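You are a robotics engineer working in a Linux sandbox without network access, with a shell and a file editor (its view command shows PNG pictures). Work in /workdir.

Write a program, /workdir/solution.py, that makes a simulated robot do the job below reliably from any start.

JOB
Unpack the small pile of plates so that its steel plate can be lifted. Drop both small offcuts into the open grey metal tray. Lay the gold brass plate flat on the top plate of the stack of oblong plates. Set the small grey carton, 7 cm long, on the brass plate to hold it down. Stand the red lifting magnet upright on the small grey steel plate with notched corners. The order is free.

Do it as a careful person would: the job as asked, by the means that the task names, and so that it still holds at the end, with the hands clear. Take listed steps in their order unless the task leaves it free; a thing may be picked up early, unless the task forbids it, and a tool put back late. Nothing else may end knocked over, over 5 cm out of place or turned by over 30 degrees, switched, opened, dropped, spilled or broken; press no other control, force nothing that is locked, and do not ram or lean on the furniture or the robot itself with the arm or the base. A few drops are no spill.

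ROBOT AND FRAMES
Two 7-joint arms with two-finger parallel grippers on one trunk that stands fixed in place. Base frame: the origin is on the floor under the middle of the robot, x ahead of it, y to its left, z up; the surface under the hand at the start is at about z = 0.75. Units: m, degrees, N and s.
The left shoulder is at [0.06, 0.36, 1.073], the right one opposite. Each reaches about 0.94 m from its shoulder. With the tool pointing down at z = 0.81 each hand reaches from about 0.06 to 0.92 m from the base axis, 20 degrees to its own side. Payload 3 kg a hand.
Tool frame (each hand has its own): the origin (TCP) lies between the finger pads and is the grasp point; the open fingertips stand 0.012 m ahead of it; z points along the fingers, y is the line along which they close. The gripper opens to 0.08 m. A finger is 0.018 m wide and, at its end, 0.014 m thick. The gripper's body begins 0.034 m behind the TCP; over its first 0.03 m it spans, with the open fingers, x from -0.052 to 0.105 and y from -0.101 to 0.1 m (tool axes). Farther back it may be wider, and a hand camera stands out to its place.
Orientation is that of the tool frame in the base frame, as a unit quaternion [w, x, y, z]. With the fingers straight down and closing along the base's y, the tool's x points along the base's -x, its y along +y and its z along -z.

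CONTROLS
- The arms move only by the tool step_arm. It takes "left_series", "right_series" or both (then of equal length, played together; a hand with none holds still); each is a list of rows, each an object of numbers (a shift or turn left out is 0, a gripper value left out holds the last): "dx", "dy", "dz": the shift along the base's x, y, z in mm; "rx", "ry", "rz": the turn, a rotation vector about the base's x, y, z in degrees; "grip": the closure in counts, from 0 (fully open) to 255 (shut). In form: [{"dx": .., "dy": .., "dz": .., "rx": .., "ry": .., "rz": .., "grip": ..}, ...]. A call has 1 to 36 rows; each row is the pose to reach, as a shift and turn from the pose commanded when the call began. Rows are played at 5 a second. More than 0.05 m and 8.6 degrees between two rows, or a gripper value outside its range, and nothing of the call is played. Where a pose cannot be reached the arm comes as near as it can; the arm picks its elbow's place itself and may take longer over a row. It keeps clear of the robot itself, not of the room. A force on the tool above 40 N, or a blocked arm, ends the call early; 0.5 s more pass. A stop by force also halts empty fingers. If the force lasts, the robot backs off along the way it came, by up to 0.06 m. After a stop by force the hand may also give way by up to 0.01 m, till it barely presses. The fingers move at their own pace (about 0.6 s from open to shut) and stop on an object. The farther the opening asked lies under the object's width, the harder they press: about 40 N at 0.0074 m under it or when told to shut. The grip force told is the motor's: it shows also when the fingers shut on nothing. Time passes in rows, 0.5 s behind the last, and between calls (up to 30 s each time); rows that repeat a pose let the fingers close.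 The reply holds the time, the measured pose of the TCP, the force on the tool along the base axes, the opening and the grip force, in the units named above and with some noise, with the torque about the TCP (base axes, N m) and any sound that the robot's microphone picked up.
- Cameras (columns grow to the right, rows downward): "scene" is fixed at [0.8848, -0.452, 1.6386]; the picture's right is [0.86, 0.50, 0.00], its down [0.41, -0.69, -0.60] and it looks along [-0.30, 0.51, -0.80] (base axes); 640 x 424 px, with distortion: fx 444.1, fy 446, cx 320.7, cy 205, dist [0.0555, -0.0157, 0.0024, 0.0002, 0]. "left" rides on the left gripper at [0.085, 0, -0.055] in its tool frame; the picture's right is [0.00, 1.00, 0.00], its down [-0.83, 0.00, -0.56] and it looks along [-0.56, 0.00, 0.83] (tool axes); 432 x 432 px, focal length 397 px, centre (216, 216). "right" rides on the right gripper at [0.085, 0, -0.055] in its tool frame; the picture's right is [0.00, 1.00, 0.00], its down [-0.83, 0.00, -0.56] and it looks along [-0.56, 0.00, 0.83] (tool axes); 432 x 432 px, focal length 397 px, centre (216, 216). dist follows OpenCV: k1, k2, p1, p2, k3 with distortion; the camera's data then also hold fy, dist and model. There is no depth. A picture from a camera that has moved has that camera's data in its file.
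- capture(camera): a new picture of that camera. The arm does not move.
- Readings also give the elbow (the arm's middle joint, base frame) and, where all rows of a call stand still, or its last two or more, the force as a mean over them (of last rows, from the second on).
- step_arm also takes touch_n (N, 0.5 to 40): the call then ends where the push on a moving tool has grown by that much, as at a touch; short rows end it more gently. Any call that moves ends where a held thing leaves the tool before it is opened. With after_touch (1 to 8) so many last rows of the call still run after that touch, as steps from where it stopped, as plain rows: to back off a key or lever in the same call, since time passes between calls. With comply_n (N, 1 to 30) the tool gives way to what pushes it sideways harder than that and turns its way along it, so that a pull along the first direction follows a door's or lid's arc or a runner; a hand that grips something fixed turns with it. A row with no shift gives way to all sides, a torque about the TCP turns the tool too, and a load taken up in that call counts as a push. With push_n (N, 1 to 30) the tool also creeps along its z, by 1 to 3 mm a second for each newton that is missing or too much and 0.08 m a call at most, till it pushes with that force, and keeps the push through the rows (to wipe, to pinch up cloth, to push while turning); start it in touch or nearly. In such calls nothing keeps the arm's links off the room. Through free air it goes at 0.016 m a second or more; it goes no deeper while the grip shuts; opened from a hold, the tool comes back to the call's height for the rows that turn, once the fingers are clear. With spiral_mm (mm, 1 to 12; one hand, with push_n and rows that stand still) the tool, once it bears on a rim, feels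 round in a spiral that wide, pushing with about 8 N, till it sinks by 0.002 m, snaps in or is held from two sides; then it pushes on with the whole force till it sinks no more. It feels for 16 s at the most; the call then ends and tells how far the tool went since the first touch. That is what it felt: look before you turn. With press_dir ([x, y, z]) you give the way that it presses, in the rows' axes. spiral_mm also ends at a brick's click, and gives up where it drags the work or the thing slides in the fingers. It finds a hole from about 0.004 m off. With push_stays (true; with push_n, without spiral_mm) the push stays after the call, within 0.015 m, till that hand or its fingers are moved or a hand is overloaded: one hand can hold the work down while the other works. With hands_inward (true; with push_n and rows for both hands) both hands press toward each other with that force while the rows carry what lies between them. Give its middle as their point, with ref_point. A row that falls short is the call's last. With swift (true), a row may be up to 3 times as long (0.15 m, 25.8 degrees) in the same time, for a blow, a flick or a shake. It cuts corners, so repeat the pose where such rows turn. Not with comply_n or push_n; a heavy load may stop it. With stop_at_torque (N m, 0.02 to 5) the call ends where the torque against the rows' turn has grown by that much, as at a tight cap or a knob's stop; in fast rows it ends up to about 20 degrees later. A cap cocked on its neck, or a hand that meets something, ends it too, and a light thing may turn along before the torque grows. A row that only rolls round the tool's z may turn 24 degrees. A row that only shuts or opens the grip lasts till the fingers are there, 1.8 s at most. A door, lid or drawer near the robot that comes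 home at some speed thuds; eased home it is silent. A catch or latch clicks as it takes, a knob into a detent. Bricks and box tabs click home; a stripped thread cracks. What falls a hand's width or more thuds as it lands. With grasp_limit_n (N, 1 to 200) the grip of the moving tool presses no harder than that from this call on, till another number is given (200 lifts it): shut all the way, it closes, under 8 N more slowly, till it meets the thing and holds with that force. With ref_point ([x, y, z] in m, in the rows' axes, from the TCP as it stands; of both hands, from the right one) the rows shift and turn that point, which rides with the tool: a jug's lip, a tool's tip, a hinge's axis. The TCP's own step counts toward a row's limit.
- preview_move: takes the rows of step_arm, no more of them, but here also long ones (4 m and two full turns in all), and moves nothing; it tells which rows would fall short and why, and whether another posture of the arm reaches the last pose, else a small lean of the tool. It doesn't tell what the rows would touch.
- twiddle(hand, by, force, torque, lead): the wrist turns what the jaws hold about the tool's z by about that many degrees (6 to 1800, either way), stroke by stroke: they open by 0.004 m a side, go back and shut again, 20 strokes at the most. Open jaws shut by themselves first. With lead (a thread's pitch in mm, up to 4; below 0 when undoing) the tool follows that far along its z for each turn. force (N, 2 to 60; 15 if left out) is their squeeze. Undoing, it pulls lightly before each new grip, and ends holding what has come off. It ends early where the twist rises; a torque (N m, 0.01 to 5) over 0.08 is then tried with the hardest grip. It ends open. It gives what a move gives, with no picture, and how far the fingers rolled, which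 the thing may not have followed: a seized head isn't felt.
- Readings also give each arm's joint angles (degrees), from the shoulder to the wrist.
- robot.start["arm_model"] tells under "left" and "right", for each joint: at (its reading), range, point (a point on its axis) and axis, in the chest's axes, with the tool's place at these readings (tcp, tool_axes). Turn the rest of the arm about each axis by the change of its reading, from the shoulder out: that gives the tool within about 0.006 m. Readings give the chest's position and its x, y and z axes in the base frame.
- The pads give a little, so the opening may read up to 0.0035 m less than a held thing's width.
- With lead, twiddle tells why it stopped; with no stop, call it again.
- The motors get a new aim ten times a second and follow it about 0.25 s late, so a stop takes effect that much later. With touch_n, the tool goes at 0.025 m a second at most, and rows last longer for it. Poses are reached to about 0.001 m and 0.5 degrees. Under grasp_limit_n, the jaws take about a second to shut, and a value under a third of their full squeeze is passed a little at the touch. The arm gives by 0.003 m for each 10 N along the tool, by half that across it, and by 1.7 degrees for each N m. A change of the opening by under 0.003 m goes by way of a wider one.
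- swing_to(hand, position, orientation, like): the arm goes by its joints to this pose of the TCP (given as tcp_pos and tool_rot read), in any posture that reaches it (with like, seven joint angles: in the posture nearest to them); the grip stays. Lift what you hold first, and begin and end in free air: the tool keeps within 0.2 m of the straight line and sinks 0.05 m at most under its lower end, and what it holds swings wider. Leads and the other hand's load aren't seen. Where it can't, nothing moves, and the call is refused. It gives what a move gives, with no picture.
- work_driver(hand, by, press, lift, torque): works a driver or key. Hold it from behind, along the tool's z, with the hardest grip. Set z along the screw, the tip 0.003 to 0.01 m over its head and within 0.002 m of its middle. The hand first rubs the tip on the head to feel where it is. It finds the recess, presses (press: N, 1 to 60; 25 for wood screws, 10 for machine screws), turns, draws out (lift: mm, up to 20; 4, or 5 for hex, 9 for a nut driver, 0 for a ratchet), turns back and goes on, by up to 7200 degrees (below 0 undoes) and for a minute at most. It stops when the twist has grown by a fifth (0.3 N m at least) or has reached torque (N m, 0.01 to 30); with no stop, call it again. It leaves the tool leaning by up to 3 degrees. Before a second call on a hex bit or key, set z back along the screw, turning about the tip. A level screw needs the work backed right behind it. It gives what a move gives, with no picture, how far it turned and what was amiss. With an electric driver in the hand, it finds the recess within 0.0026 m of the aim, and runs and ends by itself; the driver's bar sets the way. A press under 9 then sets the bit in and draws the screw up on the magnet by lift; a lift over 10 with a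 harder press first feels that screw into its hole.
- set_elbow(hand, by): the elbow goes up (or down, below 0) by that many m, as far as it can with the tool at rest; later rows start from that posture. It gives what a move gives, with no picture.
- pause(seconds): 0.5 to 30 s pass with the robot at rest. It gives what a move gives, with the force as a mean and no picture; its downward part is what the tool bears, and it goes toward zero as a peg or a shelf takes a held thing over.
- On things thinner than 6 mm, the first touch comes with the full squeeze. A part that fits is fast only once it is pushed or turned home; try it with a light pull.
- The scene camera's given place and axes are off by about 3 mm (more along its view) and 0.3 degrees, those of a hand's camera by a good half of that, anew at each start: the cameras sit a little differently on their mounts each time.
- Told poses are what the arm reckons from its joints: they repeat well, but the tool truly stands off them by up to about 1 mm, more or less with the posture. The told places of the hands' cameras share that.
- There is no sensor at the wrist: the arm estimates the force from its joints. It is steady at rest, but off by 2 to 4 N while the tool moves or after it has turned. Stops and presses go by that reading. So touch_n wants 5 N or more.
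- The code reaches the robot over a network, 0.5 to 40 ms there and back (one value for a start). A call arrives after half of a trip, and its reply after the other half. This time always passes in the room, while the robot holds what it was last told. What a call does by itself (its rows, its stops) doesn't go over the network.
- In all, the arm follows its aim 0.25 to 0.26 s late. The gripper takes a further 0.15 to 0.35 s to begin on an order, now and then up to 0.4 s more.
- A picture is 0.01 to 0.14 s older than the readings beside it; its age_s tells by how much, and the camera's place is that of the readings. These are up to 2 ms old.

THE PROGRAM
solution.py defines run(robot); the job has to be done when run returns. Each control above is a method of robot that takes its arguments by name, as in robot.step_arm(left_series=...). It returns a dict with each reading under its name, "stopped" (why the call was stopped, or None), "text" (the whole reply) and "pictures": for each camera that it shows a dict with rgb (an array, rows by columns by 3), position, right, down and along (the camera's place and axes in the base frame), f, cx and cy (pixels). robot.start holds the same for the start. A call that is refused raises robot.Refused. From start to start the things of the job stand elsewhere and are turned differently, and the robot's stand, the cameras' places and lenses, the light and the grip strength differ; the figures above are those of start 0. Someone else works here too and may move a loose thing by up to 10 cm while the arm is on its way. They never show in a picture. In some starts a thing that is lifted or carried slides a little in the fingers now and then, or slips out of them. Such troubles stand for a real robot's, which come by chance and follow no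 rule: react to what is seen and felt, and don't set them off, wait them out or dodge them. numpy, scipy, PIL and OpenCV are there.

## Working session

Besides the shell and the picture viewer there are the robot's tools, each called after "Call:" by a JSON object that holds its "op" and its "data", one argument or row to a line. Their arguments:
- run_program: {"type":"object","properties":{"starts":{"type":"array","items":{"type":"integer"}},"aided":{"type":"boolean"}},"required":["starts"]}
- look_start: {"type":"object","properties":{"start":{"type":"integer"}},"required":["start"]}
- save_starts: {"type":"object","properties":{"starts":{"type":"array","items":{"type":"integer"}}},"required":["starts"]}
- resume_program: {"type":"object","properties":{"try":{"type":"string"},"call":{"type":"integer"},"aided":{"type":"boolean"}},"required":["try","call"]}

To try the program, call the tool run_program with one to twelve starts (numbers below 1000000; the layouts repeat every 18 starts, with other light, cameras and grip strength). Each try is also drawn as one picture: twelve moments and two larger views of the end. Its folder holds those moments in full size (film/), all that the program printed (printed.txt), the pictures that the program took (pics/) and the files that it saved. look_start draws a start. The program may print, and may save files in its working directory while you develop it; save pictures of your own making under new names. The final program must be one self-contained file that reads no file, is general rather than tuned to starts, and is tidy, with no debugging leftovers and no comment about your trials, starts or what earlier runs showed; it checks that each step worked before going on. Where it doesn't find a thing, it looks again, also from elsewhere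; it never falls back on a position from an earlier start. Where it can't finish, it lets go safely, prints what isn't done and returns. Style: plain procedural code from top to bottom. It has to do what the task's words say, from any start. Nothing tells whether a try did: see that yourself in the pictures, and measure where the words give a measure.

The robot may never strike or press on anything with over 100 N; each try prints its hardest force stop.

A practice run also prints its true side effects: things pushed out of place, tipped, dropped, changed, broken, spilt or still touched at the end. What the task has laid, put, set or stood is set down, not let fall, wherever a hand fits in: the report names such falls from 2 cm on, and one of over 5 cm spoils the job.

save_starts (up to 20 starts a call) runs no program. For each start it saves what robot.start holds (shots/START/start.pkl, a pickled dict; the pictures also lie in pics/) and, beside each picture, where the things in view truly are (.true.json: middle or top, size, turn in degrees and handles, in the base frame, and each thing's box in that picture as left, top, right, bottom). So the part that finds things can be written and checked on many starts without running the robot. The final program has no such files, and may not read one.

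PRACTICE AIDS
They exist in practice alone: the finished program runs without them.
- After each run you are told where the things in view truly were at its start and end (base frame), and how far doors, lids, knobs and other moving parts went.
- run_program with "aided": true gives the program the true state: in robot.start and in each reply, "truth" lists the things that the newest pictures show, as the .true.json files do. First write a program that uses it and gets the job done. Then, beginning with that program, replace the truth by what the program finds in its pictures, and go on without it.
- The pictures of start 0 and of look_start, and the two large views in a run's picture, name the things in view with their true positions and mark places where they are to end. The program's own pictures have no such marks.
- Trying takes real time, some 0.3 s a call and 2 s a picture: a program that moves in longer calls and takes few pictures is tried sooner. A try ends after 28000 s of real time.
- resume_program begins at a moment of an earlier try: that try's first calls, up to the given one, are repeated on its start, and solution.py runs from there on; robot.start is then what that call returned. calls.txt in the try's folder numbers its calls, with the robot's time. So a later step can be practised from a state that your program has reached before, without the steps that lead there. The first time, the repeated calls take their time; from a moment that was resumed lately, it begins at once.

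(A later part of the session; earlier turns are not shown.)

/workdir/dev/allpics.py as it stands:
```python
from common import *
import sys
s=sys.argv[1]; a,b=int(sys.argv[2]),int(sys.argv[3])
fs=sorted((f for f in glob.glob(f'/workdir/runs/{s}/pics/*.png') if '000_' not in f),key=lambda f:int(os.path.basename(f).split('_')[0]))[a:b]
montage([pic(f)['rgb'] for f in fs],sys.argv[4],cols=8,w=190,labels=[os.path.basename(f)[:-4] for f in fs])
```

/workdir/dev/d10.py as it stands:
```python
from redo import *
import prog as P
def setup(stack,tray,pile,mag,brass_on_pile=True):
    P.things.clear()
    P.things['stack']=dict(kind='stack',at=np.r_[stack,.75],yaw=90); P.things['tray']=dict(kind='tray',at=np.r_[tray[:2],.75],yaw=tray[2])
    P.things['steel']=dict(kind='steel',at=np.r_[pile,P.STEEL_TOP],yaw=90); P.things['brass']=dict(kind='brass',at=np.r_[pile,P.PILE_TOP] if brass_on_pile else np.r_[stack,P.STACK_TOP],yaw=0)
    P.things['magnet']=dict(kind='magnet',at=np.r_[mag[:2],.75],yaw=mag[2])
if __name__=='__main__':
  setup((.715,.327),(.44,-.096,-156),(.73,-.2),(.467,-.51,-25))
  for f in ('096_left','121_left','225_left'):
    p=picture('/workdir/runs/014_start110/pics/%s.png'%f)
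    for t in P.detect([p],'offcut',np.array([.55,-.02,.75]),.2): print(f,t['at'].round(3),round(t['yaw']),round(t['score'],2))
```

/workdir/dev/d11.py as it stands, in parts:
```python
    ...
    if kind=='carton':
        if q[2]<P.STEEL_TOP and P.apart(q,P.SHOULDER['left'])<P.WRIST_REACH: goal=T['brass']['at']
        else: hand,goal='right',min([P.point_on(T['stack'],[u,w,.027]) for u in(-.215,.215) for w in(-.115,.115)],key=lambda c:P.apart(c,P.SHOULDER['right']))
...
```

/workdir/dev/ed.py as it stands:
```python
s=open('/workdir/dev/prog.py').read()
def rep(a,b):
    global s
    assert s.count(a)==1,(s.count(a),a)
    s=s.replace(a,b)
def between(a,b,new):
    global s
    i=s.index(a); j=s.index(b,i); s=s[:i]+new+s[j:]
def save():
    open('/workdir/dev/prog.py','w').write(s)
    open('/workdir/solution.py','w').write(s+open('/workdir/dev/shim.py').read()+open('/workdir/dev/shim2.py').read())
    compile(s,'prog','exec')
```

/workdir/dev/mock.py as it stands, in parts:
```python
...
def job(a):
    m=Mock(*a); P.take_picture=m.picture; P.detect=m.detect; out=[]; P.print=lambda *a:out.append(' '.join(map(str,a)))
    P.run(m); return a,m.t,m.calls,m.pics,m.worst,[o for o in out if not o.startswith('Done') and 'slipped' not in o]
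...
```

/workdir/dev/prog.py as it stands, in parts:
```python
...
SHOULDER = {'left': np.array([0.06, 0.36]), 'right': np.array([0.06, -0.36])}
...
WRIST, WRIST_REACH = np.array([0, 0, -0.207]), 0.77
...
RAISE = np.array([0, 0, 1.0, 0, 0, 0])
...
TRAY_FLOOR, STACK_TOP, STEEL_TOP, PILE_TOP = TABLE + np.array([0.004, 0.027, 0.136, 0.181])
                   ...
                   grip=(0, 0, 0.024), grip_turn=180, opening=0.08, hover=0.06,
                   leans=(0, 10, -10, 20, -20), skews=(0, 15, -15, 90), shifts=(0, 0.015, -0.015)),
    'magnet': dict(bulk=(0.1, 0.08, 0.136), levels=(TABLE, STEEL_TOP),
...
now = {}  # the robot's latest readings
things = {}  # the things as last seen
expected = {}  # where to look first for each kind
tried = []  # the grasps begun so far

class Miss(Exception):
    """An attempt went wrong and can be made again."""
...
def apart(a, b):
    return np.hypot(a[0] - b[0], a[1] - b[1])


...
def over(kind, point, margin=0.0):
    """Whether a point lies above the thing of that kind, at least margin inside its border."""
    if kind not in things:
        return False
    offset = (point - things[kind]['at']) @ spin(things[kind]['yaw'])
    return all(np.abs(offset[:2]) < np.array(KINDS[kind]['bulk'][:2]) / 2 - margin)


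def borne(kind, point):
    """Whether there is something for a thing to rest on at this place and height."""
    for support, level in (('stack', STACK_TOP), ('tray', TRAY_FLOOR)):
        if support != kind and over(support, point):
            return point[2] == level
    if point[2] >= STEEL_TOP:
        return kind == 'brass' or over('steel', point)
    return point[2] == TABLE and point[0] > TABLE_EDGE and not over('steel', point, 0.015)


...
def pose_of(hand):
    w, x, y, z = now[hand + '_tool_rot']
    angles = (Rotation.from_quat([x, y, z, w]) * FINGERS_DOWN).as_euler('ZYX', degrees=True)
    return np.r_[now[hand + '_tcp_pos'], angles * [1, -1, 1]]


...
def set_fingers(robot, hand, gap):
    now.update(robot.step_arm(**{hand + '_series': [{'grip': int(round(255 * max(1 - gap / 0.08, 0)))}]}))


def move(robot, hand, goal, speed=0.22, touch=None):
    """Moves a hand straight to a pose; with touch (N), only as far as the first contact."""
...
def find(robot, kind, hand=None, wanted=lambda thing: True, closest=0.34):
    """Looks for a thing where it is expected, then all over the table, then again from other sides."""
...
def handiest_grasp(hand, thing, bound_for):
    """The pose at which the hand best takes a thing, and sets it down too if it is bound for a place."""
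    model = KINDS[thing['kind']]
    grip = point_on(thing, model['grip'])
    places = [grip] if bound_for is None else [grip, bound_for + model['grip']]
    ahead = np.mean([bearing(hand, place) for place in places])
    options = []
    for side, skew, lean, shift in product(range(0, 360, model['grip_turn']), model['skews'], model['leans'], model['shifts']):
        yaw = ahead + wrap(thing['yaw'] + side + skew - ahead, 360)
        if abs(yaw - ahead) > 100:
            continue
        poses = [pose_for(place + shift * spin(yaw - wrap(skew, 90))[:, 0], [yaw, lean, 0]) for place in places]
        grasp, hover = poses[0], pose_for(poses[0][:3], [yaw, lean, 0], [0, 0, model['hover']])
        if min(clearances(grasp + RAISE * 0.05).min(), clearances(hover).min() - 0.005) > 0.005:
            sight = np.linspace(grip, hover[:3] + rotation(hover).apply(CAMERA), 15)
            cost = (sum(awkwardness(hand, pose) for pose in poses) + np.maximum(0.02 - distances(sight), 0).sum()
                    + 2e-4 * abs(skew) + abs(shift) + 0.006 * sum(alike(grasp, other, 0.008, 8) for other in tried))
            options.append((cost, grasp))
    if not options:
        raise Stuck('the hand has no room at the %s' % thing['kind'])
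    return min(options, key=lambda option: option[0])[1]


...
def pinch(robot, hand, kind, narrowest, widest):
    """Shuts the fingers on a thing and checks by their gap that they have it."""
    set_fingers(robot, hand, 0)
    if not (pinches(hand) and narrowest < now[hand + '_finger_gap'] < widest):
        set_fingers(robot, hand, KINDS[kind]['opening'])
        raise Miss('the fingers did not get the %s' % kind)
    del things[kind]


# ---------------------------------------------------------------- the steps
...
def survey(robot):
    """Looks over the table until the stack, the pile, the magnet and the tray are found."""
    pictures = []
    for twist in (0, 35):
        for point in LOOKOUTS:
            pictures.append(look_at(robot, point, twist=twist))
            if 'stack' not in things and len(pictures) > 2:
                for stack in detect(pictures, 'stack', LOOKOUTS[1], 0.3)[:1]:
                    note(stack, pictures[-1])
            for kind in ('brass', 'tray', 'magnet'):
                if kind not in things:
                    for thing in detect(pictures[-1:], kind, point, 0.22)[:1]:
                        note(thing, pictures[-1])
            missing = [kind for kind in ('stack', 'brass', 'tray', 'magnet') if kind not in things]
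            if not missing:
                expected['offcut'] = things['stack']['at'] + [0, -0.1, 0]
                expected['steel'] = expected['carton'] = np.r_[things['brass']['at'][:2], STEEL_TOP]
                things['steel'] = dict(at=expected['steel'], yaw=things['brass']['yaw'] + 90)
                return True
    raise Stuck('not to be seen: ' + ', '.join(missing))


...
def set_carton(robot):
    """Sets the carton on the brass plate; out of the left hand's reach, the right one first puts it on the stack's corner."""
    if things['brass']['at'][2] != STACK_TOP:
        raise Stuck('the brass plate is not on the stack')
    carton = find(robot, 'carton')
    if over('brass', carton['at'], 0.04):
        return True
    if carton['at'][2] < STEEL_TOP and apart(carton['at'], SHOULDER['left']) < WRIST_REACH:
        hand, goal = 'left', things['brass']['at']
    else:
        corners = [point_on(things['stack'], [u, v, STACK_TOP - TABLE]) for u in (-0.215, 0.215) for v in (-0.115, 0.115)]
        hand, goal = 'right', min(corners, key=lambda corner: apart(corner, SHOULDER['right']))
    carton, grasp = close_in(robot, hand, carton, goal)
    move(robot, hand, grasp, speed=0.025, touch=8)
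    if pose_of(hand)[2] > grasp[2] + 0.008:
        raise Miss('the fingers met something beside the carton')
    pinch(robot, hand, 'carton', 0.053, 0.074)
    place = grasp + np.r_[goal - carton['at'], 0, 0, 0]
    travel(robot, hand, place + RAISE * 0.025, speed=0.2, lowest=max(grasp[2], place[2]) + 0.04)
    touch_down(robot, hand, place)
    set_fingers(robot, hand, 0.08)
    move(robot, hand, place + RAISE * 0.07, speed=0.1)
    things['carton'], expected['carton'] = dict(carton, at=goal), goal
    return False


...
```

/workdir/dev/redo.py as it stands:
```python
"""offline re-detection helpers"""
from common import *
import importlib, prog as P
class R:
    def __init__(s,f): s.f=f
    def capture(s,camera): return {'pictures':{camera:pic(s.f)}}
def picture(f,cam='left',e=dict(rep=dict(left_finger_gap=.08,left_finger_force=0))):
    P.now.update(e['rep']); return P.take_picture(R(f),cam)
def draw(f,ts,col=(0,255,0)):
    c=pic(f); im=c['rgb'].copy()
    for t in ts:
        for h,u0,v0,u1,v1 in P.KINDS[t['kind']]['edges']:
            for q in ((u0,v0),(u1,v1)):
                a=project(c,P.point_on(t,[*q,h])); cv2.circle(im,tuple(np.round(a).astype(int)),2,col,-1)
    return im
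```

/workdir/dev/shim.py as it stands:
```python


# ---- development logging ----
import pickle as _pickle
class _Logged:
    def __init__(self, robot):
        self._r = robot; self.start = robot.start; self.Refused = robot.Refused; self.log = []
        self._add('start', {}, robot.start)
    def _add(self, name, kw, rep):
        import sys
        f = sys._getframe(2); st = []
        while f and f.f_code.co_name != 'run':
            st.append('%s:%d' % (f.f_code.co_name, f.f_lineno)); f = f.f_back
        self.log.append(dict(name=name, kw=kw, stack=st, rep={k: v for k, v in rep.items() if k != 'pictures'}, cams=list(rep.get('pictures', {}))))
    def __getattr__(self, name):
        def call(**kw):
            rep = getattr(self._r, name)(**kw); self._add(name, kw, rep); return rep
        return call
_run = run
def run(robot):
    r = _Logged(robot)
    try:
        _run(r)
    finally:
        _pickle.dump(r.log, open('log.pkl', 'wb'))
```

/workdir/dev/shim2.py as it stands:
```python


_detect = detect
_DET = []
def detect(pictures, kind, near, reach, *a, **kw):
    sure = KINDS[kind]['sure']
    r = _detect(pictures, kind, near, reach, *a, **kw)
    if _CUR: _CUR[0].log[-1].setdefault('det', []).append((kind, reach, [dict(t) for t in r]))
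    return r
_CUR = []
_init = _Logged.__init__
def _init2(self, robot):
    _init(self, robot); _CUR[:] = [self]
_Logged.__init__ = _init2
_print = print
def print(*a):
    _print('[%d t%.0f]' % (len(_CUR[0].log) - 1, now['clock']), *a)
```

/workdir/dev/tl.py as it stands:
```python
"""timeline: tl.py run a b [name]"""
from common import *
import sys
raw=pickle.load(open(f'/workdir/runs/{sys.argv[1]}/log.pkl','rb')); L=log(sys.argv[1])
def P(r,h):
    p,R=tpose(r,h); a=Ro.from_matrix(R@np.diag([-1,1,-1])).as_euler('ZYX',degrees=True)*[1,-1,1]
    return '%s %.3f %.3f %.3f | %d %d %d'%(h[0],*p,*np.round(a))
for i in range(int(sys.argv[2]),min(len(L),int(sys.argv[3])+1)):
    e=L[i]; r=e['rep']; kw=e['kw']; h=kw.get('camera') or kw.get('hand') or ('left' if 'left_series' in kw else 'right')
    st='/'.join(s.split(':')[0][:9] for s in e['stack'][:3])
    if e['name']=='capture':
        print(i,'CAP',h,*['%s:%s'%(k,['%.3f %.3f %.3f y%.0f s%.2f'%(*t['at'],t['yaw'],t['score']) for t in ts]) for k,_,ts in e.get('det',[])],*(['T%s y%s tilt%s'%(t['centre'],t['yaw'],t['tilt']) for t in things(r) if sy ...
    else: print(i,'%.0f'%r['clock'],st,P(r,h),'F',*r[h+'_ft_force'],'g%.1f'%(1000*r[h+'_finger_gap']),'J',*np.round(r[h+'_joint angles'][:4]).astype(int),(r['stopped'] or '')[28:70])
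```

```bash
cd /workdir/dev; python3 tl.py 016_start110 22 75 | cut -c1-150 | grep -v "look_at\|travel/pinch\|travel/find" ; python3 allpics.py 017_start116 9 25 /tmp/a.png
```

```text
22 CAP left offcut:[]
24 CAP left offcut:[]
26 CAP left offcut:['0.531 -0.042 0.750 y38 s0.67', '0.630 -0.081 0.750 y134 s0.57']
27 168 set_finge/close_in/drop_offc l 0.587 0.080 1.067 | -28 -13 0 F 2.2 -1.4 -0.1 g52.6 J 18 17 12 95 
28 171 move/travel/close_in l 0.532 -0.042 0.920 | 38 0 0 F 3.5 2.2 1.0 g52.6 J 36 23 5 111 
29 172 move/travel/close_in l 0.530 -0.042 0.817 | 37 0 0 F 1.3 2.5 -0.5 g52.6 J 37 34 4 112 
30 CAP left offcut:['0.545 -0.034 0.750 y30 s0.27']
31 173 move/travel/rest l 0.530 -0.042 0.920 | 38 0 0 F 2.4 2.6 0.5 g52.6 J 36 22 5 112 
32 176 move/travel/rest l 0.551 0.501 1.121 | 0 0 0 F 1.4 -0.1 1.1 g52.6 J 6 -9 -21 121 
33 177 rest/accomplis l 0.550 0.500 1.119 | 0 0 0 F 2.1 0.8 0.5 g52.6 J -1 -9 -14 121 
36 CAP left tray:['0.439 -0.095 0.750 y25 s1.03'] offcut:[]
38 CAP left offcut:['0.530 -0.044 0.750 y38 s0.81', '0.628 -0.081 0.750 y132 s0.58']
39 186 set_finge/close_in/drop_offc l 0.496 -0.011 1.055 | -40 -18 0 F 1.4 -0.7 0.0 g58.7 J 26 17 16 96 
40 188 move/travel/close_in l 0.529 -0.044 0.920 | 23 0 0 F 1.5 1.8 0.6 g58.7 J 34 22 7 112 
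41 189 move/travel/close_in l 0.530 -0.045 0.817 | 22 0 0 F 2.0 1.5 2.0 g58.7 J 35 34 6 111 
42 CAP left offcut:[]
43 190 move/close_in/drop_offc l 0.530 -0.044 0.812 | 22 0 0 F 2.7 1.0 1.5 g58.7 J 35 34 6 111 
44 192 move/drop_offc/accomplis l 0.530 -0.044 0.772 | 22 0 0 F -0.9 1.0 -1.7 g58.7 J 36 39 5 110 
45 195 move/touch_dow/drop_offc l 0.530 -0.044 0.762 | 22 0 0 F 0.6 -0.4 0.8 g58.7 J 36 41 5 109 : the force on the tool changed by as much
46 196 set_finge/pinch/drop_offc l 0.530 -0.044 0.762 | 22 0 0 F 1.0 -1.0 1.0 g32.8 J 36 41 5 109 
49 CAP left tray:['0.439 -0.096 0.750 y24 s0.88'] offcut:[]
50 202 move/travel/drop_offc l 0.414 -0.107 0.920 | -53 0 0 F -0.8 -2.1 1.2 g32.8 J 31 19 22 119 
51 204 move/travel/drop_offc l 0.412 -0.108 0.817 | -53 0 0 F -1.1 -2.7 1.1 g32.8 J 35 31 18 119 
52 205 move/drop_offc/accomplis l 0.414 -0.107 0.791 | -53 0 0 F -0.7 0.7 -0.6 g32.8 J 36 34 16 118 
53 206 set_finge/drop_offc/accomplis l 0.414 -0.107 0.791 | -53 0 0 F -0.6 0.9 -0.6 g47.9 J 36 34 16 118 
57 CAP left tray:['0.439 -0.095 0.750 y25 s0.97'] offcut:['0.415 -0.106 0.754 y128 s0.75']
59 CAP left offcut:['0.416 -0.105 0.754 y126 s0.68', '0.628 -0.081 0.750 y132 s0.57']
60 213 set_finge/close_in/drop_offc l 0.494 -0.014 1.055 | -41 -18 0 F 0.5 -0.3 0.3 g58.9 J 25 17 18 97 
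61 215 move/travel/close_in l 0.614 -0.059 0.921 | -63 20 0 F -1.5 0.8 0.2 g58.9 J 15 31 23 108 
62 216 move/travel/close_in l 0.616 -0.060 0.814 | -63 20 0 F -0.2 0.8 0.6 g58.9 J 18 43 18 106 
63 CAP left offcut:['0.630 -0.082 0.750 y130 s0.52']
64 217 move/close_in/drop_offc l 0.618 -0.061 0.809 | -64 20 0 F -0.2 1.1 -0.1 g58.9 J 18 44 19 104 
65 220 move/drop_offc/accomplis l 0.625 -0.077 0.771 | -64 20 0 F -0.7 -1.2 0.1 g58.9 J 21 50 17 99 
66 222 move/touch_dow/drop_offc l 0.625 -0.077 0.764 | -65 20 0 F -0.4 1.1 -0.3 g58.9 J 20 52 17 98 : the force on the tool changed by as much
67 223 set_finge/pinch/drop_offc l 0.625 -0.077 0.764 | -65 20 0 F -0.4 1.0 0.4 g32.9 J 20 52 17 98 
70 CAP left tray:['0.438 -0.097 0.750 y24 s0.88'] offcut:['0.415 -0.108 0.754 y126 s0.72']
71 228 move/travel/drop_offc l 0.463 -0.086 0.920 | -48 0 0 F 0.7 -0.1 -0.6 g32.8 J 32 21 17 116 
72 229 move/travel/drop_offc l 0.463 -0.085 0.816 | -48 0 0 F 0.6 -0.2 0.1 g32.8 J 34 32 14 116 
73 231 move/drop_offc/accomplis l 0.463 -0.085 0.792 | -48 0 0 F -0.8 0.7 0.0 g32.8 J 35 35 13 115 
74 232 set_finge/drop_offc/accomplis l 0.463 -0.085 0.792 | -48 0 0 F -0.7 0.2 -0.4 g47.7 J 35 35 12 115 
```

View /tmp/a.png

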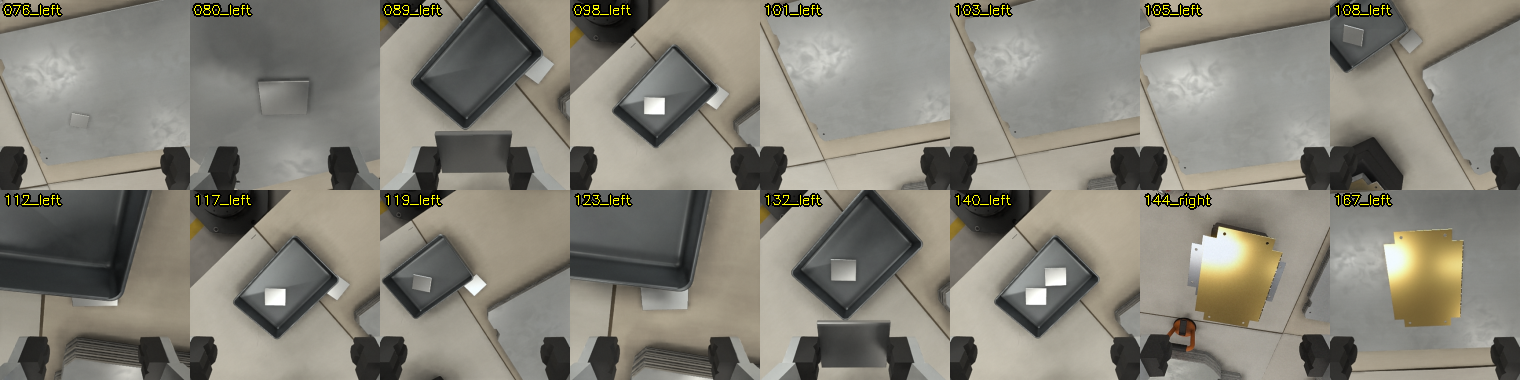

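```bash
cd /workdir/dev; cat > exp4.py <<'E'


_pinch = pinch; _N = {'offcut': 0, 'carton': 0}
def pinch(robot, hand, kind, a, b):
    """practice: let go at awkward places"""
    _pinch(robot, hand, kind, a, b); _N[kind] += 1; p = pose_of(hand)
    if kind == 'carton': print('  grasp', p.round(3).tolist(), now[hand + '_finger_gap'])
    if kind == 'carton' and _N[kind] == 1:
        move(robot, hand, p + RAISE * .04); move(robot, hand, p + [-0.06, 0.148, 0.04, 0, 0, 0])
        set_fingers(robot, hand, .08)
        raise Miss('let go on purpose')
def stand_magnet(robot): return True
E
cat prog.py exp4.py shim.py shim2.py > ../solution.py
```

```text
(no output)
```

Call:
{"op": "run_program", "data": {
  "starts": [27,24,23],
  "aided": true
}}

```text
start 27: the program ran to its end; ended at 201 s after 128 calls; force stops 0; side effects: none; picture: runs/018_start27/film.png
truly, at the start (base frame, m): aluminium offcut middle [0.742, 0.167, 0.778], turned 46.0 degrees; scrap tray middle [0.483, -0.088, 0.77], turned -93.0 degrees; aluminium offcut middle [0.816, 0.401, 0.778], turned -64.0 degrees; brass cover plate middle [0.78, -0.15, 0.932], turned 0.0 degrees; oblong aluminium plate middle [0.766, 0.377, 0.775], turned -90.0 degrees; lifting magnet middle [0.549, -0.337, 0.818], turned -178.0 degrees; steel cover plate middle [0.78, -0.15, 0.886], turned -90.0 degrees; lifting magnet switch middle [0.549, -0.324, 0.809], turned to 0.0 degrees (shut 0.0, open 90.0); square carton middle [0.78, -0.15, 0.862], turned -90.0 degrees; oblong aluminium plate middle [0.766, 0.377, 0.772], turned -90.0 degrees; tall tool case middle [0.78, -0.15, 0.795], turned -90.0 degrees; oblong aluminium plate middle [0.766, 0.376, 0.769], turned -90.0 degrees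; oblong aluminium plate middle [0.766, 0.377, 0.766], turned -90.0 degrees; oblong aluminium plate middle [0.766, 0.376, 0.763], turned -90.0 degrees; oblong aluminium plate middle [0.766, 0.377, 0.76], turned -90.0 degrees; oblong aluminium plate middle [0.767, 0.377, 0.757], turned -90.0 degrees
truly, at the end (base frame, m): aluminium offcut middle [0.481, -0.115, 0.755], turned 41.0 degrees; scrap tray middle [0.483, -0.088, 0.77], turned -93.0 degrees; aluminium offcut middle [0.485, -0.06, 0.755], turned -135.0 degrees; brass cover plate middle [0.765, 0.372, 0.777], turned 0.0 degrees; oblong aluminium plate middle [0.766, 0.377, 0.775], turned -90.0 degrees; small carton middle [0.765, 0.374, 0.8], turned -90.0 degrees; lifting magnet middle [0.549, -0.337, 0.818], turned -178.0 degrees; steel cover plate middle [0.78, -0.15, 0.886], turned -90.0 degrees; lifting magnet switch middle [0.549, -0.324, 0.809], turned to 0.0 degrees (shut 0.0, open 90.0); oblong aluminium plate middle [0.766, 0.377, 0.772], turned -90.0 degrees; oblong aluminium plate middle [0.766, 0.376, 0.769], turned -90.0 degrees; oblong aluminium plate middle [0.766, 0.377, 0.766], turned -90.0 degrees; oblong aluminium plate middle [0.766, 0.376, 0.763], turned -90.0 degrees; oblong aluminium plate middle [0.766, 0.377, 0.76], turned -90.0 degrees; oblong aluminium plate middle [0.767, 0.377, 0.757], turned -90.0 degrees; oblong aluminium plate middle [0.766, 0.376, 0.751], turned -90.0 degrees
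truly, parts that move: lifting magnet switch turns from 0 (shut) to 90 (open) degrees: 0 at the start, 0 to 0 on the way, 0 at the end; suction lifter lever turns from 0 (shut) to 55 (open) degrees: -0 at the start, -0 to -0 on the way, -0 at the end
[100 t155]   grasp [0.781, -0.149, 0.91, 89.986, 10.066, 0.164] 0.0598
[103 t158] Trying again: let go on purpose
[113 t175]   grasp [0.72, 0.011, 0.774, -89.595, -0.082, -0.243] 0.0598
[128 t201] Done: offcuts into the tray
[128 t201] Done: brass plate onto the stack
[128 t201] Done: carton onto the brass plate
[128 t201] Done: magnet onto the steel plate
[128 t201] Done: hands clear

start 24: the program ran to its end; ended at 203 s after 123 calls; force stops 0; side effects: far pack was dropped, not set down; small carton was let fall 16 cm into its place; picture: runs/018_start24/film.png
truly, at the start (base frame, m): aluminium offcut middle [0.801, 0.236, 0.778], turned 104.0 degrees; scrap tray middle [0.538, -0.127, 0.77], turned 83.0 degrees; aluminium offcut middle [0.85, 0.196, 0.778], turned -80.0 degrees; brass cover plate middle [0.78, -0.2, 0.932], turned 0.0 degrees; oblong aluminium plate middle [0.766, 0.327, 0.775], turned -90.0 degrees; lifting magnet middle [0.456, -0.272, 0.818], turned -175.0 degrees; steel cover plate middle [0.78, -0.2, 0.886], turned -90.0 degrees; square carton middle [0.78, -0.2, 0.862], turned -90.0 degrees; lifting magnet switch middle [0.455, -0.259, 0.809], turned to 0.0 degrees (shut 0.0, open 90.0); oblong aluminium plate middle [0.766, 0.327, 0.772], turned -90.0 degrees; oblong aluminium plate middle [0.766, 0.326, 0.769], turned -90.0 degrees; oblong aluminium plate middle [0.766, 0.326, 0.763], turned -90.0 degrees; tall tool case middle [0.78, -0.2, 0.795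], turned -90.0 degrees; oblong aluminium plate middle [0.766, 0.327, 0.76], turned -90.0 degrees; oblong aluminium plate middle [0.767, 0.327, 0.757], turned -90.0 degrees; oblong aluminium plate middle [0.766, 0.327, 0.754], turned -90.0 degrees
truly, at the end (base frame, m): aluminium offcut middle [0.534, -0.153, 0.755], turned -19.0 degrees; scrap tray middle [0.538, -0.127, 0.77], turned 83.0 degrees; aluminium offcut middle [0.54, -0.098, 0.755], turned -118.0 degrees; brass cover plate middle [0.765, 0.322, 0.777], turned 0.0 degrees; oblong aluminium plate middle [0.766, 0.327, 0.775], turned -90.0 degrees; small carton middle [0.719, -0.051, 0.772], turned -90.0 degrees; lifting magnet middle [0.456, -0.272, 0.818], turned -175.0 degrees; steel cover plate middle [0.78, -0.2, 0.886], turned -90.0 degrees; lifting magnet switch middle [0.455, -0.259, 0.809], turned to 0.0 degrees (shut 0.0, open 90.0); oblong aluminium plate middle [0.766, 0.327, 0.772], turned -90.0 degrees; oblong aluminium plate middle [0.766, 0.326, 0.769], turned -90.0 degrees
truly, parts that move: lifting magnet switch turns from 0 (shut) to 90 (open) degrees: 0 at the start, 0 to 0 on the way, 0 at the end; suction lifter lever turns from 0 (shut) to 55 (open) degrees: -0 at the start, -0 to -0 on the way, -0 at the end
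[50 t81] Trying again: the fingers did not get the offcut
[109 t175]   grasp [0.779, -0.2, 0.91, 89.676, -0.324, -0.001] 0.0597
[112 t178] Trying again: let go on purpose
[123 t203] Done: offcuts into the tray
[123 t203] Done: brass plate onto the stack
[123 t203] Not done: carton onto the brass plate (the hand has no room at the carton)
[123 t203] Done: magnet onto the steel plate
[123 t203] Done: hands clear

start 23: the program ran to its end; ended at 211 s after 133 calls; force stops 0; side effects: none; picture: runs/018_start23/film.png
truly, at the start (base frame, m): aluminium offcut middle [0.67, 0.224, 0.778], turned -176.0 degrees; scrap tray middle [0.455, -0.077, 0.77], turned 171.0 degrees; aluminium offcut middle [0.574, 0.337, 0.778], turned -113.0 degrees; brass cover plate middle [0.73, -0.1, 0.932], turned 0.0 degrees; oblong aluminium plate middle [0.716, 0.427, 0.775], turned -90.0 degrees; lifting magnet middle [0.498, -0.393, 0.818], turned -168.0 degrees; steel cover plate middle [0.73, -0.1, 0.886], turned -90.0 degrees; square carton middle [0.73, -0.1, 0.862], turned -90.0 degrees; tall tool case middle [0.73, -0.1, 0.795], turned -90.0 degrees; lifting magnet switch middle [0.495, -0.38, 0.809], turned to 0.0 degrees (shut 0.0, open 90.0)
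truly, at the end (base frame, m): aluminium offcut middle [0.487, -0.083, 0.755], turned 135.0 degrees; scrap tray middle [0.455, -0.077, 0.77], turned 171.0 degrees; aluminium offcut middle [0.426, -0.072, 0.755], turned -140.0 degrees; brass cover plate middle [0.711, 0.427, 0.777], turned 1.0 degrees; oblong aluminium plate middle [0.716, 0.427, 0.775], turned -90.0 degrees; small carton middle [0.71, 0.43, 0.8], turned -90.0 degrees; lifting magnet middle [0.498, -0.393, 0.818], turned -168.0 degrees; steel cover plate middle [0.73, -0.1, 0.886], turned -90.0 degrees; lifting magnet switch middle [0.495, -0.38, 0.809], turned to 0.0 degrees (shut 0.0, open 90.0); oblong aluminium plate middle [0.716, 0.427, 0.772], turned -90.0 degrees; oblong aluminium plate middle [0.716, 0.426, 0.769], turned -90.0 degrees; oblong aluminium plate middle [0.716, 0.427, 0.766], turned -90.0 degrees; oblong aluminium plate middle [0.716, 0.426, 0.763], turned -90.0 degrees; oblong aluminium plate middle [0.716, 0.427, 0.76], turned -90.0 degrees; oblong aluminium plate middle [0.717, 0.427, 0.757], turned -90.0 degrees; oblong aluminium plate middle [0.716, 0.427, 0.754], turned -90.0 degrees
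truly, parts that move: lifting magnet switch turns from 0 (shut) to 90 (open) degrees: 0 at the start, 0 to 0 on the way, 0 at the end; suction lifter lever turns from 0 (shut) to 55 (open) degrees: -0 at the start, -0 to -0 on the way, -0 at the end
[104 t162]   grasp [0.732, -0.097, 0.91, 89.918, 10.059, 0.007] 0.0598
[107 t166] Trying again: let go on purpose
[117 t183]   grasp [0.672, 0.062, 0.775, -91.134, -0.244, 0.079] 0.06
[133 t211] Done: offcuts into the tray
[133 t211] Done: brass plate onto the stack
[133 t211] Done: carton onto the brass plate
[133 t211] Done: magnet onto the steel plate
[133 t211] Done: hands clear
```

```bash
cd /workdir/dev; python3 - <<'E'
from ed import *
rep("shifts=(0, 0.015, -0.015)","shifts=(0, 0.012, -0.012, 0.023, -0.023)")
save()
E
sed -n 110,113p ../runs/018_start24/calls.txt
```

```text
110 176.1 s step_arm
111 177.4 s step_arm
112 178.5 s step_arm
113 181.2 s step_arm
```

Call:
{"op": "resume_program", "data": {
  "try": "018_start24",
  "call": 112
}}

```text
start 24: the program ran to its end; ended at 723 s after 356 calls; force stops 2, the hardest at 40 N; side effects: cover steel was pushed out of place; far pack was dropped, not set down; small carton was let fall 16 cm into its place; picture: runs/019_start24/film.png
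truly, at the start (base frame, m): aluminium offcut middle [0.801, 0.236, 0.778], turned 104.0 degrees; scrap tray middle [0.538, -0.127, 0.77], turned 83.0 degrees; aluminium offcut middle [0.85, 0.196, 0.778], turned -80.0 degrees; brass cover plate middle [0.78, -0.2, 0.932], turned 0.0 degrees; oblong aluminium plate middle [0.766, 0.327, 0.775], turned -90.0 degrees; lifting magnet middle [0.456, -0.272, 0.818], turned -175.0 degrees; steel cover plate middle [0.78, -0.2, 0.886], turned -90.0 degrees; square carton middle [0.78, -0.2, 0.862], turned -90.0 degrees; lifting magnet switch middle [0.455, -0.259, 0.809], turned to 0.0 degrees (shut 0.0, open 90.0); oblong aluminium plate middle [0.766, 0.327, 0.772], turned -90.0 degrees; oblong aluminium plate middle [0.766, 0.326, 0.769], turned -90.0 degrees; oblong aluminium plate middle [0.766, 0.326, 0.763], turned -90.0 degrees; tall tool case middle [0.78, -0.2, 0.795], turned -90.0 degrees; oblong aluminium plate middle [0.766, 0.327, 0.76], turned -90.0 degrees; oblong aluminium plate middle [0.767, 0.327, 0.757], turned -90.0 degrees; oblong aluminium plate middle [0.766, 0.327, 0.754], turned -90.0 degrees
truly, at the end (base frame, m): aluminium offcut middle [0.534, -0.153, 0.755], turned -19.0 degrees; scrap tray middle [0.538, -0.127, 0.77], turned 83.0 degrees; aluminium offcut middle [0.54, -0.098, 0.755], turned -118.0 degrees; brass cover plate middle [0.765, 0.322, 0.777], turned 0.0 degrees; oblong aluminium plate middle [0.766, 0.327, 0.775], turned -90.0 degrees; small carton middle [0.713, -0.047, 0.772], turned -90.0 degrees; lifting magnet middle [0.456, -0.272, 0.818], turned -175.0 degrees; steel cover plate middle [0.88, -0.043, 0.751], turned 7.0 degrees; lifting magnet switch middle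 [0.455, -0.259, 0.809], turned to 0.0 degrees (shut 0.0, open 90.0); oblong aluminium plate middle [0.766, 0.327, 0.772], turned -90.0 degrees; oblong aluminium plate middle [0.766, 0.326, 0.769], turned -90.0 degrees
truly, parts that move: lifting magnet switch turns from 0 (shut) to 90 (open) degrees: 0 at the start, 0 to 0 on the way, 0 at the end; suction lifter lever turns from 0 (shut) to 55 (open) degrees: -0 at the start, -0 to -0 on the way, -0 at the end
[48 t263] Trying again: the fingers met something beside the carton
[57 t274] Trying again: the fingers met something beside the carton
[66 t286] Trying again: the fingers met something beside the carton
[75 t296] Trying again: the fingers met something beside the carton
[84 t307] Trying again: the fingers met something beside the carton
[93 t319] Trying again: the fingers met something beside the carton
[99 t327] Trying again: stopped in row 2 (right hand): the force on the tool passed its limit at 40 N (the readings are from after the stop); the commanded pose is now the measured one
[108 t338] Trying again: the fingers met something beside the carton
[117 t350] Trying again: the fingers met something beside the carton
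[127 t366] Trying again: the fingers met something beside the carton
[200 t467] Trying again: the fingers met something beside the carton
[211 t487] Trying again: the fingers met something beside the carton
[222 t506] Trying again: the fingers met something beside the carton
[233 t527] Trying again: the fingers met something beside the carton
[244 t548] Trying again: the fingers met something beside the carton
[255 t567] Trying again: the fingers met something beside the carton
[266 t587] Trying again: the fingers met something beside the carton
[277 t606] Trying again: the fingers met something beside the carton
[288 t628] Trying again: the fingers met something beside the carton
[299 t649] Trying again: the fingers met something beside the carton
[356 t723] Done: offcuts into the tray
[356 t723] Done: brass plate onto the stack
[356 t723] Not done: carton onto the brass plate (the fingers met something beside the carton)
[356 t723] Not done: magnet onto the steel plate (the steel is not to be seen)
[356 t723] Done: hands clear
```

```bash
cd /workdir/dev; python3 tl.py 019_start24 0 49 | cut -c1-170 | grep -v "look_at\|travel/pinch\|travel/find\|rest" | grep -v "\[\]$"; python3 tl.py 019_start24 0 12 | grep CAP | cut -c1-200
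```

```text
0 178 _init2 r 0.719 -0.052 0.950 | 90 0 0 F 0.8 -0.5 -0.4 g79.9 J 13 40 17 79 
14 CAP right brass:[] magnet:['0.456 -0.263 0.750 y184 s1.28']
27 CAP left brass:['0.766 0.323 0.777 y1 s0.82']
29 CAP left tray:['0.537 -0.127 0.750 y82 s1.01'] offcut:['0.534 -0.153 0.754 y160 s0.86', '0.540 -0.098 0.754 y62 s0.85']
31 CAP left brass:['0.766 0.323 0.777 y0 s0.83']
41 CAP left carton:['0.719 -0.052 0.750 y90 s1.13']
43 257 set_finge/close_in/set_carto r 0.449 -0.551 1.120 | 0 0 0 F 2.2 1.7 1.3 g79.9 J -18 -22 -7 134 
44 260 move/travel/close_in r 0.718 -0.052 0.920 | 90 0 0 F 0.3 -1.6 0.3 g79.9 J 14 42 15 80 
45 261 move/travel/close_in r 0.719 -0.051 0.836 | 90 0 0 F 0.8 0.6 5.6 g79.9 J 15 49 14 81 
46 CAP right carton:['0.718 -0.052 0.750 y90 s0.95']
47 262 move/close_in/set_carto r 0.719 -0.052 0.834 | 90 -1 0 F 0.5 1.2 12.6 g79.9 J 15 49 13 81 
48 263 move/set_carto/accomplis r 0.720 -0.053 0.833 | 90 -2 -1 F 0.4 -0.5 2.0 g79.9 J 16 49 12 80 ): the force on the tool changed by as muc
3 CAP left brass:[] tray:[] magnet:[]
5 CAP left brass:[] tray:[] magnet:[]
7 CAP left stack:['0.765 0.325 0.750 y90 s0.64', '0.831 0.325 0.750 y90 s0.52', '0.517 0.322 0.750 y90 s0.37'] brass:[] tray:[] magnet:[]
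10 CAP right brass:[] tray:[] magnet:[]
12 CAP right brass:[] tray:['0.534 -0.124 0.750 y82 s0.94'] magnet:[]
```

```bash
cd /workdir/dev; python3 - <<'E'
from ed import *
rep("""                expected['steel'] = expected['carton'] = np.r_[things['brass']['at'][:2], STEEL_TOP]
                things['steel'] = dict(at=expected['steel'], yaw=things['brass']['yaw'] + 90)
""","""                expected['steel'] = np.r_[things['brass']['at'][:2], STEEL_TOP]
                if things['brass']['at'][2] == PILE_TOP:
                    things['steel'] = dict(at=expected['steel'], yaw=things['brass']['yaw'] + 90)
                else:
                    find(robot, 'steel')
                expected['carton'] = expected['steel']
""")
rep("return kind == 'brass' or over('steel', point)","return kind == 'brass' or 'steel' not in things or over('steel', point)")
save()
E
```

```text
(no output)
```

Call:
{"op": "resume_program", "data": {
  "try": "018_start24",
  "call": 112
}}

```text
start 24: the program ran to its end; ended at 321 s after 89 calls; force stops 0; side effects: far pack was dropped, not set down; small carton was let fall 16 cm into its place; picture: runs/020_start24/film.png
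truly, at the start (base frame, m): aluminium offcut middle [0.801, 0.236, 0.778], turned 104.0 degrees; scrap tray middle [0.538, -0.127, 0.77], turned 83.0 degrees; aluminium offcut middle [0.85, 0.196, 0.778], turned -80.0 degrees; brass cover plate middle [0.78, -0.2, 0.932], turned 0.0 degrees; oblong aluminium plate middle [0.766, 0.327, 0.775], turned -90.0 degrees; lifting magnet middle [0.456, -0.272, 0.818], turned -175.0 degrees; steel cover plate middle [0.78, -0.2, 0.886], turned -90.0 degrees; square carton middle [0.78, -0.2, 0.862], turned -90.0 degrees; lifting magnet switch middle [0.455, -0.259, 0.809], turned to 0.0 degrees (shut 0.0, open 90.0); oblong aluminium plate middle [0.766, 0.327, 0.772], turned -90.0 degrees; oblong aluminium plate middle [0.766, 0.326, 0.769], turned -90.0 degrees; oblong aluminium plate middle [0.766, 0.326, 0.763], turned -90.0 degrees; tall tool case middle [0.78, -0.2, 0.795], turned -90.0 degrees; oblong aluminium plate middle [0.766, 0.327, 0.76], turned -90.0 degrees; oblong aluminium plate middle [0.767, 0.327, 0.757], turned -90.0 degrees; oblong aluminium plate middle [0.766, 0.327, 0.754], turned -90.0 degrees
truly, at the end (base frame, m): aluminium offcut middle [0.534, -0.153, 0.755], turned -19.0 degrees; scrap tray middle [0.538, -0.127, 0.77], turned 83.0 degrees; aluminium offcut middle [0.54, -0.098, 0.755], turned -118.0 degrees; brass cover plate middle [0.765, 0.322, 0.777], turned 0.0 degrees; oblong aluminium plate middle [0.766, 0.327, 0.775], turned -90.0 degrees; small carton middle [0.719, -0.051, 0.772], turned -90.0 degrees; lifting magnet middle [0.78, -0.203, 0.954], turned -180.0 degrees; steel cover plate middle [0.78, -0.2, 0.886], turned -90.0 degrees; oblong aluminium plate middle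 [0.766, 0.327, 0.772], turned -90.0 degrees; oblong aluminium plate middle [0.766, 0.326, 0.769], turned -90.0 degrees
truly, parts that move: lifting magnet switch turns from 0 (shut) to 90 (open) degrees: 0 at the start, 0 to 0 on the way, 0 at the end; suction lifter lever turns from 0 (shut) to 55 (open) degrees: -0 at the start, -0 to -0 on the way, -0 at the end
[89 t321] Done: offcuts into the tray
[89 t321] Done: brass plate onto the stack
[89 t321] Not done: carton onto the brass plate (the hand has no room at the carton)
[89 t321] Done: magnet onto the steel plate
[89 t321] Done: hands clear
```

```bash
cd /workdir/dev; python3 - <<'E'
from d10 import *
setup((.766,.327),(.538,-.127,83),(.78,-.2),(.456,-.272,185),False)
t=dict(kind='carton',at=np.array([.719,-.052,.75]),yaw=90)
print('from left shoulder',P.apart(t['at'],P.SHOULDER['left']))
for h,g in (('left',P.things['brass']['at']),('right',np.array([.65,.11,.777]))):
    try: print(h,P.handiest_grasp(h,t,g).round(3))
    except P.Stuck as e: print(h,e)
E
python3 - <<'E'
from ed import *
rep("apart(carton['at'], SHOULDER['left']) < WRIST_REACH:","apart(carton['at'], SHOULDER['left']) < WRIST_REACH + 0.03:")
save()
E
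```

```text
from left shoulder 0.7771904528492357
left [ 7.19e-01 -2.90e-02  7.74e-01 -9.00e+01  0.00e+00  0.00e+00]
right the hand has no room at the carton
```

Call:
{"op": "resume_program", "data": {
  "try": "018_start24",
  "call": 112
}}

```text
start 24: the program ran to its end; ended at 352 s after 106 calls; force stops 0; side effects: none; picture: runs/021_start24/film.png
truly, at the start (base frame, m): aluminium offcut middle [0.801, 0.236, 0.778], turned 104.0 degrees; scrap tray middle [0.538, -0.127, 0.77], turned 83.0 degrees; aluminium offcut middle [0.85, 0.196, 0.778], turned -80.0 degrees; brass cover plate middle [0.78, -0.2, 0.932], turned 0.0 degrees; oblong aluminium plate middle [0.766, 0.327, 0.775], turned -90.0 degrees; lifting magnet middle [0.456, -0.272, 0.818], turned -175.0 degrees; steel cover plate middle [0.78, -0.2, 0.886], turned -90.0 degrees; square carton middle [0.78, -0.2, 0.862], turned -90.0 degrees; lifting magnet switch middle [0.455, -0.259, 0.809], turned to 0.0 degrees (shut 0.0, open 90.0); oblong aluminium plate middle [0.766, 0.327, 0.772], turned -90.0 degrees; oblong aluminium plate middle [0.766, 0.326, 0.769], turned -90.0 degrees; oblong aluminium plate middle [0.766, 0.326, 0.763], turned -90.0 degrees; tall tool case middle [0.78, -0.2, 0.795], turned -90.0 degrees; oblong aluminium plate middle [0.766, 0.327, 0.76], turned -90.0 degrees; oblong aluminium plate middle [0.767, 0.327, 0.757], turned -90.0 degrees; oblong aluminium plate middle [0.766, 0.327, 0.754], turned -90.0 degrees
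truly, at the end (base frame, m): aluminium offcut middle [0.534, -0.153, 0.755], turned -19.0 degrees; scrap tray middle [0.538, -0.127, 0.77], turned 83.0 degrees; aluminium offcut middle [0.54, -0.098, 0.755], turned -118.0 degrees; brass cover plate middle [0.765, 0.322, 0.777], turned 0.0 degrees; oblong aluminium plate middle [0.766, 0.327, 0.775], turned -90.0 degrees; small carton middle [0.767, 0.324, 0.8], turned -90.0 degrees; lifting magnet middle [0.781, -0.203, 0.954], turned 180.0 degrees; steel cover plate middle [0.78, -0.2, 0.886], turned -90.0 degrees; oblong aluminium plate middle [0.766, 0.327, 0.772], turned -90.0 degrees; oblong aluminium plate middle [0.766, 0.326, 0.769], turned -90.0 degrees
truly, parts that move: lifting magnet switch turns from 0 (shut) to 90 (open) degrees: 0 at the start, 0 to 0 on the way, 0 at the end; suction lifter lever turns from 0 (shut) to 55 (open) degrees: -0 at the start, -0 to -0 on the way, -0 at the end
[106 t352] Done: offcuts into the tray
[106 t352] Done: brass plate onto the stack
[106 t352] Done: carton onto the brass plate
[106 t352] Done: magnet onto the steel plate
[106 t352] Done: hands clear
```

```bash
cd /workdir/dev; python3 - <<'E'
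from ed import *
rep("tried = []  # the grasps begun so far","tried = []  # the grasps begun since the last one that took hold")
rep("""        raise Miss('the fingers did not get the %s' % kind)
    del things[kind]
""","""        raise Miss('the fingers did not get the %s' % kind)
    del things[kind]
    tried.clear()
""")
rep("2e-4 * abs(skew) + abs(shift)","2e-4 * abs(skew) + 1.5 * abs(shift)")
save()
E
cat > d12.py <<'E'
import mock, prog as P, prog_014 as O, numpy as np
from multiprocessing import Pool
orig=P.handiest_grasp; R=[]
def hg(hand,thing,b):
    g=orig(hand,thing,b); O.things.clear(); O.things.update(P.things); o=O.handiest_grasp(hand,thing,b)
    if np.abs(o-g).max()>1e-4: R.append((thing['kind'],o.round(3).tolist(),g.round(3).tolist()))
    return g
P.handiest_grasp=hg
def j(n):
    R.clear(); r=mock.job((n,None)); return n,list(R),r[5]
with Pool(2) as p:
    for r in p.map(j,range(18)):
        if r[1] or r[2]: print(r)
print('checked')
E
python3 d12.py; sed -i 's/<P.WRIST_REACH: goal/<P.WRIST_REACH+.03: goal/' d11.py; python3 d11.py | head -9; python3 -m pyflakes prog.py 2>&1 | head; awk 'length>130' prog.py | wc -l; sed -n '/^def handiest_grasp/,/^def pinch(/p' prog.py
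```

```text
(17, [('offcut', [0.854, 0.246, 0.789, 33.0, 10.0, 0.0], [0.854, 0.246, 0.789, 18.0, 10.0, 0.0])], [])
checked
('carton', 'all') 685
('carton', 'skewed') 32
('carton', 'stuck') 5
('offcut', 'all') 994
('offcut', 'fingers') 2
('offcut', 'sight') 9
('offcut', 'skewed') 47
('offcut', 'stuck') 1
offcut [(6.0, -0.259, -0.039)]
python3.13: No module named pyflakes
0
def handiest_grasp(hand, thing, bound_for):
    """The pose at which the hand best takes a thing, and sets it down too if it is bound for a place."""
    model = KINDS[thing['kind']]
    grip = point_on(thing, model['grip'])
    places = [grip] if bound_for is None else [grip, bound_for + model['grip']]
    ahead = np.mean([bearing(hand, place) for place in places])
    options = []
    for side, skew, lean, shift in product(range(0, 360, model['grip_turn']), model['skews'], model['leans'], model['shifts']):
        yaw = ahead + wrap(thing['yaw'] + side + skew - ahead, 360)
        if abs(yaw - ahead) > 100:
            continue
        poses = [pose_for(place + shift * spin(yaw - wrap(skew, 90))[:, 0], [yaw, lean, 0]) for place in places]
        grasp, hover = poses[0], pose_for(poses[0][:3], [yaw, lean, 0], [0, 0, model['hover']])
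        if min(clearances(grasp + RAISE * 0.05).min(), clearances(hover).min() - 0.005) > 0.005:
            sight = np.linspace(grip, hover[:3] + rotation(hover).apply(CAMERA), 15)
            cost = (sum(awkwardness(hand, pose) for pose in poses) + np.maximum(0.02 - distances(sight), 0).sum()
                    + 2e-4 * abs(skew) + 1.5 * abs(shift) + 0.006 * sum(alike(grasp, other, 0.008, 8) for other in tried))
            options.append((cost, grasp))
    if not options:
        raise Stuck('the hand has no room at the %s' % thing['kind'])
    return min(options, key=lambda option: option[0])[1]


def close_in(robot, hand, thing, bound_for=None):
    """Brings the open hand just above a thing and looks again. Returns the thing and the pose that grasps it."""
    kind, model = thing['kind'], KINDS[thing['kind']]
    del things[kind]
    grasp = handiest_grasp(hand, thing, bound_for)
    things[kind] = thing
    tried.append(grasp)
    give_way_to(robot, hand)
    set_fingers(robot, hand, model['opening'] + 0.0004 * abs(wrap(grasp[3] - thing['yaw'], 90)))
    travel(robot, hand, pose_for(grasp[:3], grasp[3:], [0, 0, model['hover']]))
    # A faint match will do where it only confirms the place.
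    seen = [t for t in detect([take_picture(robot, hand)], kind, thing['at'], 0.02, slack=0.17)
            if t['score'] > model['sure'] or np.linalg.norm(t['at'] - thing['at']) < 0.008]
    # From this low the tray's rim may hide what has been seen beside it more than once from above.
    if not seen and over('tray', thing['at'], -0.05) and sum(apart(grasp, other) < 0.02 for other in tried) > 1:
        seen = [thing]
    turn = wrap(seen[0]['yaw'] - thing['yaw'], model['grip_turn']) if seen else 0
    if not seen or abs(turn) > 15:
        raise Miss('the %s is no longer as it was seen' % kind)
    grasp = grasp + np.r_[point_on(seen[0], model['grip']) - point_on(thing, model['grip']), turn, 0, 0]
    move(robot, hand, pose_for(grasp[:3], grasp[3:], [0, 0, model['hover'] - 0.005]))
    return seen[0], grasp


def pinch(robot, hand, kind, narrowest, widest):
```

```bash
cd /workdir; cp dev/prog.py solution.py; cp dev/prog.py dev/prog_022.py; grep -c "truth\|open(\|pickle\|imwrite" solution.py
```

```text
0
```

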